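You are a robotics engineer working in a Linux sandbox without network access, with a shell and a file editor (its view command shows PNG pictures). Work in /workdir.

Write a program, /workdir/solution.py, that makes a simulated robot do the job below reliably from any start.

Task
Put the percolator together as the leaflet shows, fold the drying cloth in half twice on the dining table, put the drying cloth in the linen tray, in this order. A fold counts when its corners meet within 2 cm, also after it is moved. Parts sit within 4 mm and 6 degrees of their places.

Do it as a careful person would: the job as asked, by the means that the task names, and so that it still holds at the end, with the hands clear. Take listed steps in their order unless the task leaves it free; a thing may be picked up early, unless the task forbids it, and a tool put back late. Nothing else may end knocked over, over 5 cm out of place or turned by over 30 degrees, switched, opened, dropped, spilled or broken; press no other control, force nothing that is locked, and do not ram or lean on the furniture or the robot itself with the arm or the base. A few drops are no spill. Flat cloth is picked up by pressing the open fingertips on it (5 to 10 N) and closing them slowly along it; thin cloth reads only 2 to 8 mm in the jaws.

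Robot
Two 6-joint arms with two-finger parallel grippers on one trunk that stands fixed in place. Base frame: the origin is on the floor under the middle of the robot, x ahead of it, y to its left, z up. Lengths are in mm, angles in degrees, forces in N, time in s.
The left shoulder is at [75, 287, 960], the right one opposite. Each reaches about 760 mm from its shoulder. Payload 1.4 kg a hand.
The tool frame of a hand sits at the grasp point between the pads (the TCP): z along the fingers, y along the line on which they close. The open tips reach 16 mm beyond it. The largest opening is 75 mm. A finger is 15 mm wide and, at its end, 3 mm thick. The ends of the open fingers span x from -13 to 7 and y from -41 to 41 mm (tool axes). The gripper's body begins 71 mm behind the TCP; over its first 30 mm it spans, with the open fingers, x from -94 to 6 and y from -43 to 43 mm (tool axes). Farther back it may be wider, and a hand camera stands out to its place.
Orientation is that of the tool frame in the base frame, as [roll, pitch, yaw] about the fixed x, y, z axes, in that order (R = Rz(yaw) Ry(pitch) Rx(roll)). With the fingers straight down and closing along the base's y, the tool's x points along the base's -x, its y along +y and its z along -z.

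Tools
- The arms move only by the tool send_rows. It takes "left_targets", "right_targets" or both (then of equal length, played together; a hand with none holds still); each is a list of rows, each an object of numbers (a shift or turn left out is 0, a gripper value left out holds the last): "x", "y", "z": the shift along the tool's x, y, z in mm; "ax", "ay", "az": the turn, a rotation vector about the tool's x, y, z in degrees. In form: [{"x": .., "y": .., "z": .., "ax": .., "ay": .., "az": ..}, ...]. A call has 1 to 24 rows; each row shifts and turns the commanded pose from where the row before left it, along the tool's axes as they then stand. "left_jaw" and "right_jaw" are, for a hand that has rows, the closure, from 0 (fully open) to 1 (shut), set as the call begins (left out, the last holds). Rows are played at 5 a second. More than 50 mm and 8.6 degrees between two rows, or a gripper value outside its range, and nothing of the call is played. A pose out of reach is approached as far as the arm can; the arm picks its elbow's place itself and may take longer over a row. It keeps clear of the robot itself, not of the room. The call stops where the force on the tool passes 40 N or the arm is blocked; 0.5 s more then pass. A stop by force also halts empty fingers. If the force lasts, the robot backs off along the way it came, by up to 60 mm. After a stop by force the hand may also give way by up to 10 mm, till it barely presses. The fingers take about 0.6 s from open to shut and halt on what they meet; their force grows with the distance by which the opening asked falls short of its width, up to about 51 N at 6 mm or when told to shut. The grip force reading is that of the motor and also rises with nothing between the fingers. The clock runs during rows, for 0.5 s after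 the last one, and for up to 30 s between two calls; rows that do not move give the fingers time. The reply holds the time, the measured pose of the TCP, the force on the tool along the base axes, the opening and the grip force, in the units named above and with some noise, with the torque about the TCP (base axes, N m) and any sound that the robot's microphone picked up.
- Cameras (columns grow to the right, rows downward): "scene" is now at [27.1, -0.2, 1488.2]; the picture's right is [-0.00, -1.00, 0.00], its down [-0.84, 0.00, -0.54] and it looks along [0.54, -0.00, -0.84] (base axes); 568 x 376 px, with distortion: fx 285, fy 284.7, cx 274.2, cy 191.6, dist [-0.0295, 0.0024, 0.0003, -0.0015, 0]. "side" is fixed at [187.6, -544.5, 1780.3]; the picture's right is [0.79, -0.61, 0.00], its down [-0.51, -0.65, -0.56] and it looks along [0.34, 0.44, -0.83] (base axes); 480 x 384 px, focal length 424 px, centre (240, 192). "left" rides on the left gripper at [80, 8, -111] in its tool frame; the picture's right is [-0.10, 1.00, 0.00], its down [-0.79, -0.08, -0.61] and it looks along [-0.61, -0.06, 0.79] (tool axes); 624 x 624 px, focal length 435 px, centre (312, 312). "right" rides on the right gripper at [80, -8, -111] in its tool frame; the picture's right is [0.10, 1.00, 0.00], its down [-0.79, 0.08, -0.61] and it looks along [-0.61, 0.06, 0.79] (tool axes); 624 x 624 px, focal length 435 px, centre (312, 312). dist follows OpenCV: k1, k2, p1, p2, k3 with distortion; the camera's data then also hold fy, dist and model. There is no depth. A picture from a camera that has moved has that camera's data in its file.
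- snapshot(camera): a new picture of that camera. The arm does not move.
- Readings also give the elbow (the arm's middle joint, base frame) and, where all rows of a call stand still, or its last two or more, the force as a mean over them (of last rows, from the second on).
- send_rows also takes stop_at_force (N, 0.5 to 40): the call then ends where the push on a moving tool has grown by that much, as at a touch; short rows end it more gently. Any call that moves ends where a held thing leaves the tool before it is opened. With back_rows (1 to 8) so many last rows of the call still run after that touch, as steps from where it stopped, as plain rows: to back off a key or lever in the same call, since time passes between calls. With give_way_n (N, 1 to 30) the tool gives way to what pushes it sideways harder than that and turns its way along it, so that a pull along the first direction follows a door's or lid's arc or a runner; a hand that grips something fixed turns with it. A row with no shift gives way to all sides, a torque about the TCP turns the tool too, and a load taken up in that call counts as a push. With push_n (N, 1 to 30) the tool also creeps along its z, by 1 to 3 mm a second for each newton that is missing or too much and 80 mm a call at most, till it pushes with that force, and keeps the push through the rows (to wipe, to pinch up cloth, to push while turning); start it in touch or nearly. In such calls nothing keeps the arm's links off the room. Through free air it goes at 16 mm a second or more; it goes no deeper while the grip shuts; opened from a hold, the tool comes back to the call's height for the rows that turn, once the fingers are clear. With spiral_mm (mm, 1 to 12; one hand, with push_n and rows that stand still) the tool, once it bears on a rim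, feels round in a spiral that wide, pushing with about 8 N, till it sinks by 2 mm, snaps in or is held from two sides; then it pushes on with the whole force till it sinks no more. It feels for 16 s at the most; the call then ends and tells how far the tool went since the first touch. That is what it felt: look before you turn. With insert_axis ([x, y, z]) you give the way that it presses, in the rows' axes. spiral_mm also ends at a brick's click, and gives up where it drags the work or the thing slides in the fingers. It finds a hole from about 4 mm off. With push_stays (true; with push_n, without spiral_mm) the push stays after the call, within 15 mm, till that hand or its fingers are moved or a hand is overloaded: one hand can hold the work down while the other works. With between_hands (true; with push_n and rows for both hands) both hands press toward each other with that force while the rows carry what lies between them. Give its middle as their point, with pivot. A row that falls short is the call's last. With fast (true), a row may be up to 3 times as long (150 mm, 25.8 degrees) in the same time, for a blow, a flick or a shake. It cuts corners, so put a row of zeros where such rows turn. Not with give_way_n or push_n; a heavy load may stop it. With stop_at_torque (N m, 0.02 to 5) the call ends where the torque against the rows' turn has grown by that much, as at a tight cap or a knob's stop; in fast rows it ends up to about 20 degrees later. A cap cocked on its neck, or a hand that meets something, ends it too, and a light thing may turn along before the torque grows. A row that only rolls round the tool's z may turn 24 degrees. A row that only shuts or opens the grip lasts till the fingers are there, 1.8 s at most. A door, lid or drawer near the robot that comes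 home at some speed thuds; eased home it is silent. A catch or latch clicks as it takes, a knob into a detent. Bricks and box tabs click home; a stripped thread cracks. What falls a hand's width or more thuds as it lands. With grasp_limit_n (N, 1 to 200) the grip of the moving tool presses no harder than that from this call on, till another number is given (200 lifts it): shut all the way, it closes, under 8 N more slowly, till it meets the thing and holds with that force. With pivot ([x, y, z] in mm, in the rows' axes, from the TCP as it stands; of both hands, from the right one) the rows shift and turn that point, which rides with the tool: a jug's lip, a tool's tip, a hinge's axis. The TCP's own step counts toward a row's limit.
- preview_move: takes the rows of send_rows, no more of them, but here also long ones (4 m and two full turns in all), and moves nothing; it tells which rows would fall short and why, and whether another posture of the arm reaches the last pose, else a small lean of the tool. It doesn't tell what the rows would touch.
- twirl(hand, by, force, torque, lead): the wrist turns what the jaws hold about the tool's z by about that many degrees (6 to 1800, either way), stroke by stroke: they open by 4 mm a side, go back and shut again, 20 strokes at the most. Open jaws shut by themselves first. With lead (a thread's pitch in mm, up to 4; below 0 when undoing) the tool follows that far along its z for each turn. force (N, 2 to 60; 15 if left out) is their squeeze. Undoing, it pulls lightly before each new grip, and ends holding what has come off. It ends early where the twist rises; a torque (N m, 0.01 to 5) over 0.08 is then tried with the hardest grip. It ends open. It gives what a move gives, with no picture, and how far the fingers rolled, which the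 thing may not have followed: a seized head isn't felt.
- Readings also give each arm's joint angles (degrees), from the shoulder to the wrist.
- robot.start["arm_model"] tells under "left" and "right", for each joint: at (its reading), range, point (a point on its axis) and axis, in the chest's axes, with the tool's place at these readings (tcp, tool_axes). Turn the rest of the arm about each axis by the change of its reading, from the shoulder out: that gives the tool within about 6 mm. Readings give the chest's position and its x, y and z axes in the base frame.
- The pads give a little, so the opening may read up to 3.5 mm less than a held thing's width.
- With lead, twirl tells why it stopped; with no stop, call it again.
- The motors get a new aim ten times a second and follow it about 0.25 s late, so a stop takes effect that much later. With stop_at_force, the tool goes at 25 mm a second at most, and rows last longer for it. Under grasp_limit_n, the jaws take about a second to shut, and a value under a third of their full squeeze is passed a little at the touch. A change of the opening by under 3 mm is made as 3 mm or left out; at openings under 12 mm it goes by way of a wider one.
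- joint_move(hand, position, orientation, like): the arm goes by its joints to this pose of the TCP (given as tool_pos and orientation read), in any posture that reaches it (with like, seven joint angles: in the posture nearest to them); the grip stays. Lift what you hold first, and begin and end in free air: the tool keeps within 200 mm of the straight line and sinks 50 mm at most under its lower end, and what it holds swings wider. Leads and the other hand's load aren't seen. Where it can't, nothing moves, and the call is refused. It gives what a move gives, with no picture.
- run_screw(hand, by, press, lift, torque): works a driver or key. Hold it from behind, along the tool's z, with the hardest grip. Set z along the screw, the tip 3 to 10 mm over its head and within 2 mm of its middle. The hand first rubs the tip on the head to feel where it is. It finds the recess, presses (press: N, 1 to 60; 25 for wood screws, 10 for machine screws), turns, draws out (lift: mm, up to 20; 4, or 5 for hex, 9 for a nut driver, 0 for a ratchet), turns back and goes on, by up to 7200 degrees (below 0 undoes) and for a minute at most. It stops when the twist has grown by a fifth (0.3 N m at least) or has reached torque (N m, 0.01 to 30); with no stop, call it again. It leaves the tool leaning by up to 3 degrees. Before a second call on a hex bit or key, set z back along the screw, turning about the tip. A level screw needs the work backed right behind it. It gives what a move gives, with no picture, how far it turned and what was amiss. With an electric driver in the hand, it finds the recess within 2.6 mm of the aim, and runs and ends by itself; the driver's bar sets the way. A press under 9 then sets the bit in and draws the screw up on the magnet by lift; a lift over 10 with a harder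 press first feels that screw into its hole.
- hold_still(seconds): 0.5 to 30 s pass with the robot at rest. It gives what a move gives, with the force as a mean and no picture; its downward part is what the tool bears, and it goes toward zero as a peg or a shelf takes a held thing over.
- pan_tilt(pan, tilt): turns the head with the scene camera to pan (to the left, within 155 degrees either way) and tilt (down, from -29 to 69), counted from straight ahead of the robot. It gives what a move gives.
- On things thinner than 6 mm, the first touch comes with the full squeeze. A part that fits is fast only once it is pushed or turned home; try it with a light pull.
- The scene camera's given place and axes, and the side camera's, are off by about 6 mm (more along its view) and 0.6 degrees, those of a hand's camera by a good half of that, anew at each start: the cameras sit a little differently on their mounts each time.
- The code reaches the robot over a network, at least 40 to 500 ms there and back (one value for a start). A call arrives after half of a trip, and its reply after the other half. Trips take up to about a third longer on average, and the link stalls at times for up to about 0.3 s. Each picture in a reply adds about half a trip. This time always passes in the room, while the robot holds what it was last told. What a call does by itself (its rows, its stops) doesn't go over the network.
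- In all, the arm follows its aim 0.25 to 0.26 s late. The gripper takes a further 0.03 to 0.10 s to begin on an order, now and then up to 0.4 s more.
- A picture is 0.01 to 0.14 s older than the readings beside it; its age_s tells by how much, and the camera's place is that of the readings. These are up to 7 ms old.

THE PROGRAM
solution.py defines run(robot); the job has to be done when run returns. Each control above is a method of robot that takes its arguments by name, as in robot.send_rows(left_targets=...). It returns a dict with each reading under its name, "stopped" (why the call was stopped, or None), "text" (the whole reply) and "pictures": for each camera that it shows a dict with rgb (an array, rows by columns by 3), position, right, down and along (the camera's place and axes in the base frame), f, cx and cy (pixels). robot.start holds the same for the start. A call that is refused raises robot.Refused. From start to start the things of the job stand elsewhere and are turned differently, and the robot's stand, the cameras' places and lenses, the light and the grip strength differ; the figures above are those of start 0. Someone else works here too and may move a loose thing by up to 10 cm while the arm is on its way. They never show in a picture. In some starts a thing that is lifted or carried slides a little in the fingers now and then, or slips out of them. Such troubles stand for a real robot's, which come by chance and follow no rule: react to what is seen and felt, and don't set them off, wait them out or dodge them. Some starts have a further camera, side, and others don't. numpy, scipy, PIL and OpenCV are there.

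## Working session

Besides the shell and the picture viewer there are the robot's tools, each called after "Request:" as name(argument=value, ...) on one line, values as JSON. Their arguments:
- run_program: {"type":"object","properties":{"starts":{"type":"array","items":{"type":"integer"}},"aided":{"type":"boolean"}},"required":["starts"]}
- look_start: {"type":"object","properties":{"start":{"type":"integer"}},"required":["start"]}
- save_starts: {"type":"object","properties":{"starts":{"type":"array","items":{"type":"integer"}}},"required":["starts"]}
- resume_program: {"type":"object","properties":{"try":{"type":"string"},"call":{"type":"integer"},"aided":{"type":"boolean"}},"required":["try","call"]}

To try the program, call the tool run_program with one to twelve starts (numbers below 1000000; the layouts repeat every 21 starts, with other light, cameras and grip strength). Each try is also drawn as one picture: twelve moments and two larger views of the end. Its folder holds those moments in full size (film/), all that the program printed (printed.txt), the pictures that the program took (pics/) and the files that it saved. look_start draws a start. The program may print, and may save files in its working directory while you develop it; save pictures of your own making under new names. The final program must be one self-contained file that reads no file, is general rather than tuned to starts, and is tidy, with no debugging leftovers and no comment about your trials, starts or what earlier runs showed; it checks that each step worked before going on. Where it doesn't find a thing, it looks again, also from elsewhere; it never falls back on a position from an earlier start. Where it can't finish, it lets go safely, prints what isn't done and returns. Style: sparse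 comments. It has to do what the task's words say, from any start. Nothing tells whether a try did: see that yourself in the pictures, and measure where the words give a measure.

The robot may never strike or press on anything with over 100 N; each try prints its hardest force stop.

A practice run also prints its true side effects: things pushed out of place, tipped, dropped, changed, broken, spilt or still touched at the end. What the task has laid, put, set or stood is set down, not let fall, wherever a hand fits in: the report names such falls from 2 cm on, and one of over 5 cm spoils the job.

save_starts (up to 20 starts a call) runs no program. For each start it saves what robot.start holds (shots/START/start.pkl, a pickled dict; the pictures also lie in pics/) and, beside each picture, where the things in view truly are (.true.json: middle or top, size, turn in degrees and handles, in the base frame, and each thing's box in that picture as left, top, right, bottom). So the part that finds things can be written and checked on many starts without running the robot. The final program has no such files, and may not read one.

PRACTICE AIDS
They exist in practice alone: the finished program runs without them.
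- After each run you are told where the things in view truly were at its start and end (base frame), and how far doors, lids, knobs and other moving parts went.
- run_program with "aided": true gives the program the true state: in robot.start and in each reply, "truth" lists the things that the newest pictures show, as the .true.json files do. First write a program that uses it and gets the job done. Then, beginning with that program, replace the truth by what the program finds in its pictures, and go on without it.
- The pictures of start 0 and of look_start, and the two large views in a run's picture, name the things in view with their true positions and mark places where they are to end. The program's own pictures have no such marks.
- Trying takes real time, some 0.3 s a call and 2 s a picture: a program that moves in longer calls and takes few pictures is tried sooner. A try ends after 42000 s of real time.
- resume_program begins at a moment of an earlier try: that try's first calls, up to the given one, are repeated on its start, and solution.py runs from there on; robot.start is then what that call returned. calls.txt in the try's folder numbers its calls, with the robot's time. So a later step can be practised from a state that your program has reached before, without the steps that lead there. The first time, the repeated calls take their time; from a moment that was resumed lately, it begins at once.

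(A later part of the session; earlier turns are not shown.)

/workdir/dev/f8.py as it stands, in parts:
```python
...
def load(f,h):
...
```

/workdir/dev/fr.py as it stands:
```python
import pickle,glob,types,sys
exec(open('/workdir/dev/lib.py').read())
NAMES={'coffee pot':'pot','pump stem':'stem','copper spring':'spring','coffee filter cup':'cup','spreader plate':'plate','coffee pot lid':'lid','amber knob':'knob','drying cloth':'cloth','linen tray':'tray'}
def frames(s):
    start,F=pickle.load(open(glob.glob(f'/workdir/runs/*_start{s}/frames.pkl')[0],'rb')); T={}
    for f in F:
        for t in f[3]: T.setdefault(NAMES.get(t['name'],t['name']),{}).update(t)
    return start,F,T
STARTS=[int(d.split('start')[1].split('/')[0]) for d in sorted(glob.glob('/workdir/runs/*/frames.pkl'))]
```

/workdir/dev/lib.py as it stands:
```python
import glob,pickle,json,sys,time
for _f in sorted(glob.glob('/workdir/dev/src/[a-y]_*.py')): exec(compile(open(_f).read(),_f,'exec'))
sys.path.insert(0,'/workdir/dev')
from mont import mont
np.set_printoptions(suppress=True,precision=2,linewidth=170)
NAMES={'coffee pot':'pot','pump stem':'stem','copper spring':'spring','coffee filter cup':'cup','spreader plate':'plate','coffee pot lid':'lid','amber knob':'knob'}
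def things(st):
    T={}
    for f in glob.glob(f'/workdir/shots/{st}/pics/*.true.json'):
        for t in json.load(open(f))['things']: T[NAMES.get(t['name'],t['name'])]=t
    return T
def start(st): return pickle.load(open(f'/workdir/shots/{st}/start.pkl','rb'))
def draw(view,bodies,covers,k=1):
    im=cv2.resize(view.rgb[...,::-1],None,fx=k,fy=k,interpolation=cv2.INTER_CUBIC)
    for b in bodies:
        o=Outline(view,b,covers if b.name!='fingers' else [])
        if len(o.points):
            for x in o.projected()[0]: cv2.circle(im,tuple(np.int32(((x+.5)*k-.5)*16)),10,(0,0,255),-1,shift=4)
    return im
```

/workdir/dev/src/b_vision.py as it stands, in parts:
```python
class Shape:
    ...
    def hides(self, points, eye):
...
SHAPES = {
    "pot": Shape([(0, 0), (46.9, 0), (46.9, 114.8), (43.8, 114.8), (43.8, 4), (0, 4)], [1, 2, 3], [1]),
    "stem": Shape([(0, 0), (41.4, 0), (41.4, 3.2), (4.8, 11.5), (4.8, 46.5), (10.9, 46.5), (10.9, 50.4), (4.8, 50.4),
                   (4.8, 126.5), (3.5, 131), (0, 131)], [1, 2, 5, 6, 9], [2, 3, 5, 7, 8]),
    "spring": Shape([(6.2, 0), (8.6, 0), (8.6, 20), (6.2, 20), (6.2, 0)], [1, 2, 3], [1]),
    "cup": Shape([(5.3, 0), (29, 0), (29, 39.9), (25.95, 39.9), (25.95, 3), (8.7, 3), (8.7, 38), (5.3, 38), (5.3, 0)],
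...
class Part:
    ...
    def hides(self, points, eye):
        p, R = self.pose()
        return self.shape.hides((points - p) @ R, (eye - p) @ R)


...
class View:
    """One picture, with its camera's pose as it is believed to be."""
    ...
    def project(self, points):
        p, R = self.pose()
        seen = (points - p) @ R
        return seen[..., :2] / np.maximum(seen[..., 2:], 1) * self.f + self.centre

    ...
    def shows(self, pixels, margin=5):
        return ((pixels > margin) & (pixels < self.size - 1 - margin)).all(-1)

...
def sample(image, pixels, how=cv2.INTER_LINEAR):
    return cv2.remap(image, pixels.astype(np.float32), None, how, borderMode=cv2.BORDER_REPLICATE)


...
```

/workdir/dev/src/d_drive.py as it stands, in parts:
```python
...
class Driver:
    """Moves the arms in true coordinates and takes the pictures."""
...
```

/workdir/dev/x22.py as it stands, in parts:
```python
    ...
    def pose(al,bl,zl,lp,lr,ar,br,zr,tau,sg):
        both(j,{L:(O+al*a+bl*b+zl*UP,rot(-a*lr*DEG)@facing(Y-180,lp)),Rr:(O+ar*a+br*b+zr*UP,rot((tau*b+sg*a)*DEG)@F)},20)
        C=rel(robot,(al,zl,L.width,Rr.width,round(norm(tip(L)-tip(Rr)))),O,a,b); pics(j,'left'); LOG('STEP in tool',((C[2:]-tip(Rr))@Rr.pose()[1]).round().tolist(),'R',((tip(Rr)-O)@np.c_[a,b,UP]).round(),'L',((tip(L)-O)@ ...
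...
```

View /workdir/pics/m.png

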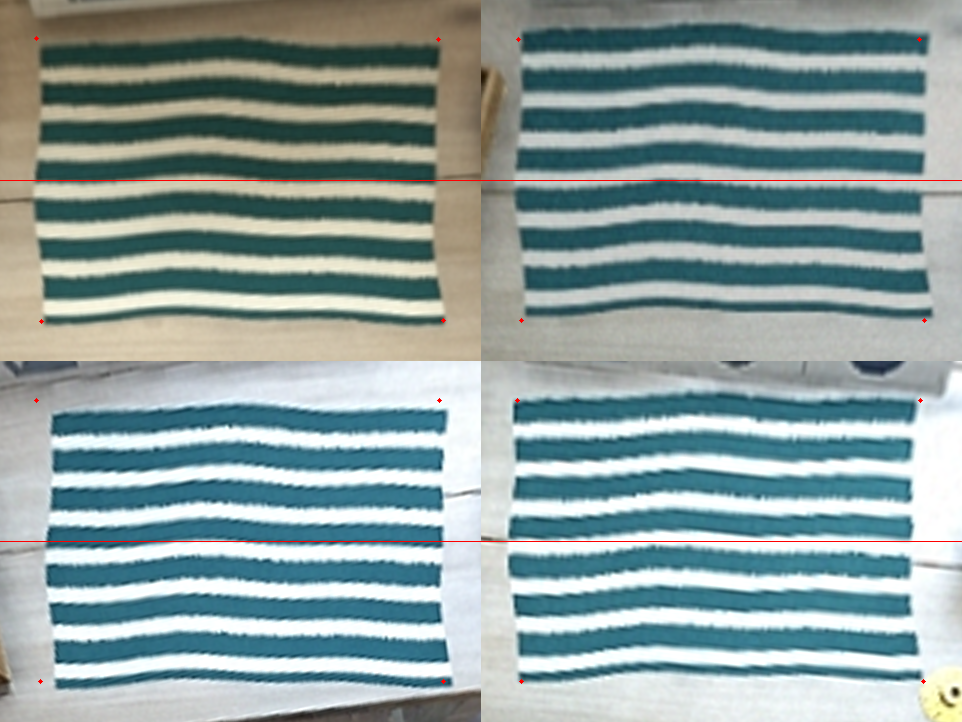

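```bash
cd /workdir/dev; cat > c1.py <<'EOF'
from fr import *
import matplotlib
EOF
cat > c1.py <<'EOF'
from fr import *
rows={}
def add(k,cam,c,ref): rows.setdefault(k,[]).append(np.r_[np.log((c[1]+8)/(c[0]+8)),np.log((c[2]+8)/(c[1]+8)),np.log((c[1]+8)/(c[0]+8))-np.log((ref[1]+8)/(ref[0]+8)),np.log((c[2]+8)/(c[1]+8))-np.log((ref[2]+8)/(ref[1]+8)),np.log((c.mean()+8)/(ref.mean()+8))])
for s in range(40):
    st=start(s); T=things(s); j=Driver(types.SimpleNamespace(start=st))
    for cam in('scene','right','left'):
        v=View(st['pictures'][cam],cam,j.belief,j.arms.get(cam))
        try: seen={NAMES.get(t['name'],t['name']):t for t in json.load(open(f'/workdir/shots/{s}/pics/000_{cam}.true.json'))['things']}
        except: continue
        g=np.stack(np.meshgrid(np.arange(290,640,10.),np.arange(-360,500,10.),[750.]),-1).reshape(-1,3); px=v.project(g); ok=v.shows(px)
        if v.arm: ok&=~j.fingers[cam].hides(g,v.pose()[0])
        if ok.sum()<200: continue
        c=sample(v.rgb,px[ok][None])[0].astype(float); c=c[c.sum(1)>np.median(c.sum(1))]; ref=np.median(c,0); add('ref',cam,ref,ref)
        for n,t in seen.items():
            if n in SHAPES or n=='cloth':
                l,tp,r,b=map(int,t['box']); w,h=r-l,b-tp; c=v.rgb[max(tp+h//4,0):b-h//4+1,max(l+w//4,0):r-w//4+1].reshape(-1,3).astype(float)
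                if len(c)<3: continue
                if n=='cloth': c=c[np.argsort((c[:,0]+8)/(c[:,1]+8))[:len(c)//8]]
                if n in('spring',): c=c[np.argsort((c[:,2]+8)/(c[:,0]+8))[:len(c)//2]]
                add(n,cam,np.median(c,0),ref)
for k,r in rows.items():
    r=np.array(r); print(k,len(r)); print(np.percentile(r,[2,15,50,85,98],axis=0).T.round(2).tolist())
EOF
python3 -c "
import json;print(json.load(open('/workdir/shots/0/pics/000_scene.true.json'))['things'][0])"; python3 c1.py; rm -f log.txt
```

```text
{'name': 'coffee pot', 'centre': [544.0, -252.0, 807.0], 'size': [178.0, 94.0, 115.0], 'yaw': 20.0, 'tilt': 0, 'foot_top_z': [750.0, 865.0], 'box': [338, 145, 379, 195]}Traceback (most recent call last):
  File "/workdir/dev/c1.py", line 16, in <module>
    l,tp,r,b=map(int,t['box']); w,h=r-l,b-tp; c=v.rgb[max(tp+h//4,0):b-h//4+1,max(l+w//4,0):r-w//4+1].reshape(-1,3).astype(float)
                     ~^^^^^^^
KeyError: 'box'
```

```bash
cd /workdir && ls dev dev/src && wc -l dev/src/* && cat dev/src/a_core.py
```

```text
dev:
ba.pkl
base0.py
build.py
c1.py
cams0.pkl
cams_0.pkl
cams_1.pkl
cams_11.pkl
cams_19.pkl
cams_2.pkl
cams_3.pkl
cams_4.pkl
cams_7.pkl
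cv.py
e1.py
e2.py
e3.py
e4.py
e5.py
f1.py
f2.py
f3.py
f4.py
f5.py
f6.py
f7.py
f8.py
fr.py
g1.py
g2.py
hc.py
hp.py
hv.sh
kin.py
lib.py
mont.py
mv.py
ortho.py
queue.json
rv.py
rv.sh
src
sv.py
sv.sh
t1.py
t10.py
t2.py
t3.py
t4.py
t5.py
t6.py
t7.py
t8.py
t9.py
vis0.py
x1.py
x10.py
x11.py
x12.py
x13.py
x14.py
x15.py
x16.py
x17.py
x18.py
x19.py
x2.py
x20.py
x21.py
x22.py
x22_good.py
x23.py
x24.py
x3.py
x30.py
x4.py
x5.py
x6.py
x7.py
x8.py
x9.py
x_aid.py
x_cl.py

dev/src:
a_core.py
a_debug.py
b_vision.py
c_room.py
d_drive.py
f_assemble.py
  207 dev/src/a_core.py
   13 dev/src/a_debug.py
  317 dev/src/b_vision.py
  123 dev/src/c_room.py
  103 dev/src/d_drive.py
  120 dev/src/f_assemble.py
  883 total
"""Put the percolator together, fold the drying cloth twice and lay it in the linen tray."""
import itertools

import cv2
import numpy as np
from scipy.ndimage import distance_transform_edt
from scipy.spatial.transform import Rotation

TABLE = 750.0
EYE = np.eye(3)
UP = EYE[2]
DEG = np.pi / 180


class Trouble(Exception):
    """A step has failed."""


def rot(vector):
    return Rotation.from_rotvec(np.reshape(vector, (-1, 3))).as_matrix().reshape(np.shape(vector) + (3,))


def rotvec(matrix):
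    return Rotation.from_matrix(np.reshape(matrix, (-1, 3, 3))).as_rotvec().reshape(np.shape(matrix)[:-1])


def norm(v):
    return np.linalg.norm(v, axis=-1)


def unit(v):
    return v / (norm(v)[..., None] + 1e-12)


def skew(v):
    return np.cross(EYE, v)


def heading(v):
    return np.arctan2(v[..., 1], v[..., 0]) / DEG


def level(yaw):
    return np.array([np.cos(yaw * DEG), np.sin(yaw * DEG), 0.0])


def facing(yaw, pitch, spin=0.0):
    """Tool axes with the fingers leaning out from straight down by pitch, toward yaw."""
    turns = [rot(np.multiply.outer(angle, axis) * DEG) for angle, axis in ((yaw, UP), (180.0 - pitch, EYE[1]), (spin, UP))]
    return turns[0] @ turns[1] @ turns[2]


def twists(point, axes):
    """Twists (v, w) of shifts along, and of turns about, three axes through a point."""
    return np.block([[axes, skew(point) @ axes], [np.zeros((3, 3)), axes]])


class Belief:
    """One Gaussian over all that is uncertain: arm errors, camera errors and the places of things."""

    def __init__(self):
        self.mean, self.cov, self.index = np.zeros(0), np.zeros((0, 0)), {}

    def __getitem__(self, name):
        return self.mean[self.index[name]]

    def reset(self, name, mean, spread):
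        if name not in self.index:
            self.index[name] = slice(len(self.mean), len(self.mean) + len(spread))
            self.mean, self.cov = np.pad(self.mean, (0, len(spread))), np.pad(self.cov, (0, len(spread)))
        i = self.index[name]
        self.mean[i] = mean
        self.cov[i, :] = self.cov[:, i] = 0
        self.loosen(name, spread)

    def loosen(self, name, spread):
        i = self.index[name]
        self.cov[i, i] += np.diag(np.square(spread))

    def place(self, name, block):
        """Widen the derivatives by one block to derivatives by the whole state."""
        whole = np.zeros((len(block), len(self.mean)))
        whole[:, self.index[name]] = block
        return whole

    def save(self):
        return self.mean.copy(), self.cov.copy()

    def restore(self, saved):
        self.mean, self.cov = saved[0].copy(), saved[1].copy()

    def update(self, prior, rows, misses):
        """One Gauss-Newton step from the prior; rows and misses are in standard deviations."""
        mean, cov = prior
        basis, rows = np.linalg.qr(rows)
        misses = basis.T @ misses + rows @ (self.mean - mean)
        gain = np.linalg.solve(rows @ cov @ rows.T + np.eye(len(rows)), rows @ cov).T
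        keep = np.eye(len(mean)) - gain @ rows
        self.mean, self.cov = mean + gain @ misses, keep @ cov @ keep.T + gain @ gain.T


class Arm:
    """Kinematics of one arm, and where its tool truly is."""

    JOINTS = [0, 1, 3, 4, 5, 6]
    MASSES = np.triu(np.tile([1.2, 1.0, 0.4, 0.4, 0.7], (5, 1)))
    ERRORS = np.r_[np.array([0.4, 0.15, 0.5, 1.4, 1.2, 1.7]) * DEG,      # zero points
                   np.array([0.06, 0.05, 0.3, 0.5, 0.3]) * DEG,          # sag per N m
                   np.full(5, 0.2 * DEG),                                # backlash
                   4.5, 4.5, 4.0, 0.6 * DEG, 0.7 * DEG,                  # place of the base
                   0.6, 0.6, 0.6]                                        # link lengths
    PLAY = np.r_[np.array([0.09, 0.015, 0.025, 0.04, 0.07, 0.04]) * DEG, 0.2, 0.2, 0.2]

    def __init__(self, side, start, belief):
        self.side, self.belief = side, belief
        self.mirror = 1 if side == "right" else -1
        model, chest = start["arm_model"][side], np.array(start["chest position"])
        self.zero = np.array(model["at"])[self.JOINTS] * DEG
        self.limits = (np.array(model["range"])[self.JOINTS] + [[3, -3], [3, -3], [12, -3], [3, -3], [4, -4], [4, -4]]).T * DEG
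        self.points = np.array(model["point"])[self.JOINTS] + chest
        self.axes = unit(np.array(model["axis"])[self.JOINTS])
        self.skews = [skew(axis) for axis in self.axes]
        self.tcp = np.array(model["tcp"]) + chest
        self.tcp_axes = rot(rotvec(np.array(model["tool_axes"]).T))
        self.base = self.points[0]
        self.read(start)
        p, R = picture_pose(start["pictures"][side])
        self.mount = (p - self.p) @ self.R, self.R.T @ R
        self.aim, self.load = (self.p, self.R), None
        belief.reset(side, 0, self.ERRORS)
        belief.reset(side + " play", 0, self.PLAY)
        belief.reset(side + " mount", 0, [4, 3.5, 4.5] + [0.35 * DEG] * 3)

    def read(self, reply):
        self.p = np.array(reply[self.side + "_tool_pos"])
        self.R = Rotation.from_euler("xyz", reply[self.side + "_orientation"], degrees=True).as_matrix()
        self.q = np.array(reply[self.side + "_joint angles"])[self.JOINTS] * DEG
        self.width = reply[self.side + "_gripper_width"]
        self.force = np.array(reply[self.side + "_ft_force"])
        self.basis = self.error_basis(*self.chain(self.q))

    def chain(self, q):
        """Tool place, tool axes, joint axes and joint points for a batch of joint angles."""
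        R, shift, axes, points = np.broadcast_to(EYE, q.shape[:-1] + (3, 3)), 0, [], []
        for i, K in enumerate(self.skews):
            axes.append(R @ self.axes[i])
            points.append(R @ self.points[i] + shift)
            angle = (q[..., i] - self.zero[i])[..., None, None]
            R = R @ (EYE + np.sin(angle) * K + (1 - np.cos(angle)) * (K @ K))
            shift = points[-1] - R @ self.points[i]
        return R @ self.tcp + shift, R @ self.tcp_axes, np.stack(axes, -2), np.stack(points, -2)

    def error_basis(self, p, R, axes, points):
        """Twists of the tool per unit of each arm error, and per unit of play."""
        joints = np.concatenate([np.cross(points, axes), axes], -1)
        centres = np.concatenate([(points[..., 1:3, :] + points[..., 2:4, :]) / 2, points[..., 4:, :],
                                  (p + R @ [-40, 0, -90])[..., None, :]], -2)
        levers = self.MASSES @ centres - self.MASSES.sum(1)[:, None] * points[..., 1:, :]
        torque = -0.00981 * np.cross(axes[..., 1:, :], levers)[..., 2:]
        links = unit(np.diff(points[..., 1:5, :], axis=-2)) @ np.eye(3, 6)
        base = np.broadcast_to(twists(self.base, EYE).T, joints.shape)
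        loaded = joints[..., 1:, :]
        return (np.concatenate([joints, loaded * torque, loaded * np.tanh(torque / 0.05), base[..., :5, :], links], -2),
                np.concatenate([joints, base[..., :3, :]], -2))

    def corrected(self, p, R, basis):
        twist = self.belief[self.side] @ basis[0] + self.belief[self.side + " play"] @ basis[1]
        return p + twist[..., :3] + np.cross(twist[..., 3:], p), rot(twist[..., 3:]) @ R

    def pose(self):
        return self.corrected(self.p, self.R, self.basis)

    def twist(self):
        return self.belief.place(self.side, self.basis[0].T) + self.belief.place(self.side + " play", self.basis[1].T)

    def true_chain(self, q):
        chain = self.chain(q)
        return self.corrected(*chain[:2], self.error_basis(*chain)) + chain[2:]

    def solve(self, p, R, lever=200.0):
        """Joint angles for a batch of true poses, and by how much they miss; a short lever lets the tool lean."""
        p, R = np.broadcast_arrays(np.asarray(p, float)[..., None], R)
        p = p[..., 0]
        q = np.zeros(p.shape[:-1] + (6,)) + np.array([0, 30, 90, 45, 90, 0]) * DEG
        q[..., 0] = heading(p - 150 * R[..., 2] - self.base) * DEG * self.axes[0, 2]
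        for k in range(24):
            p0, R0, axes, points = self.true_chain(q) if k > 5 else self.chain(q)
            miss = np.concatenate([p - p0, lever * rotvec(R @ R0.swapaxes(-1, -2))], -1)[..., None]
            if k > 5 and np.abs(miss).max() < 0.03:
                break
            J = np.concatenate([np.cross(axes, p0[..., None, :] - points), lever * axes], -1)
            pull = (J @ miss)[..., 0]
            J = J * ~((q <= self.limits[0]) & (pull < 0) | (q >= self.limits[1]) & (pull > 0))[..., None]
            step = np.linalg.solve(J @ J.swapaxes(-1, -2) + 100 * np.eye(6), J @ miss)[..., 0]
            q = np.clip(q + step / np.maximum(1, np.abs(step).max(-1, keepdims=True) / 0.35), *self.limits)
        return q, norm(miss[..., 0])

    def reading_for(self, p, R):
        """What the readings say when the tool is truly at these poses."""
        chain = self.chain(self.solve(p, R)[0])
        true_p, true_R = self.corrected(*chain[:2], self.error_basis(*chain))
        return p + chain[0] - true_p, chain[1] @ true_R.swapaxes(-1, -2) @ R


def picture_pose(picture):
    axes = np.array([picture["right"], picture["down"], picture["along"]], float).T
    return np.array(picture["position"], float), rot(rotvec(axes))
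```

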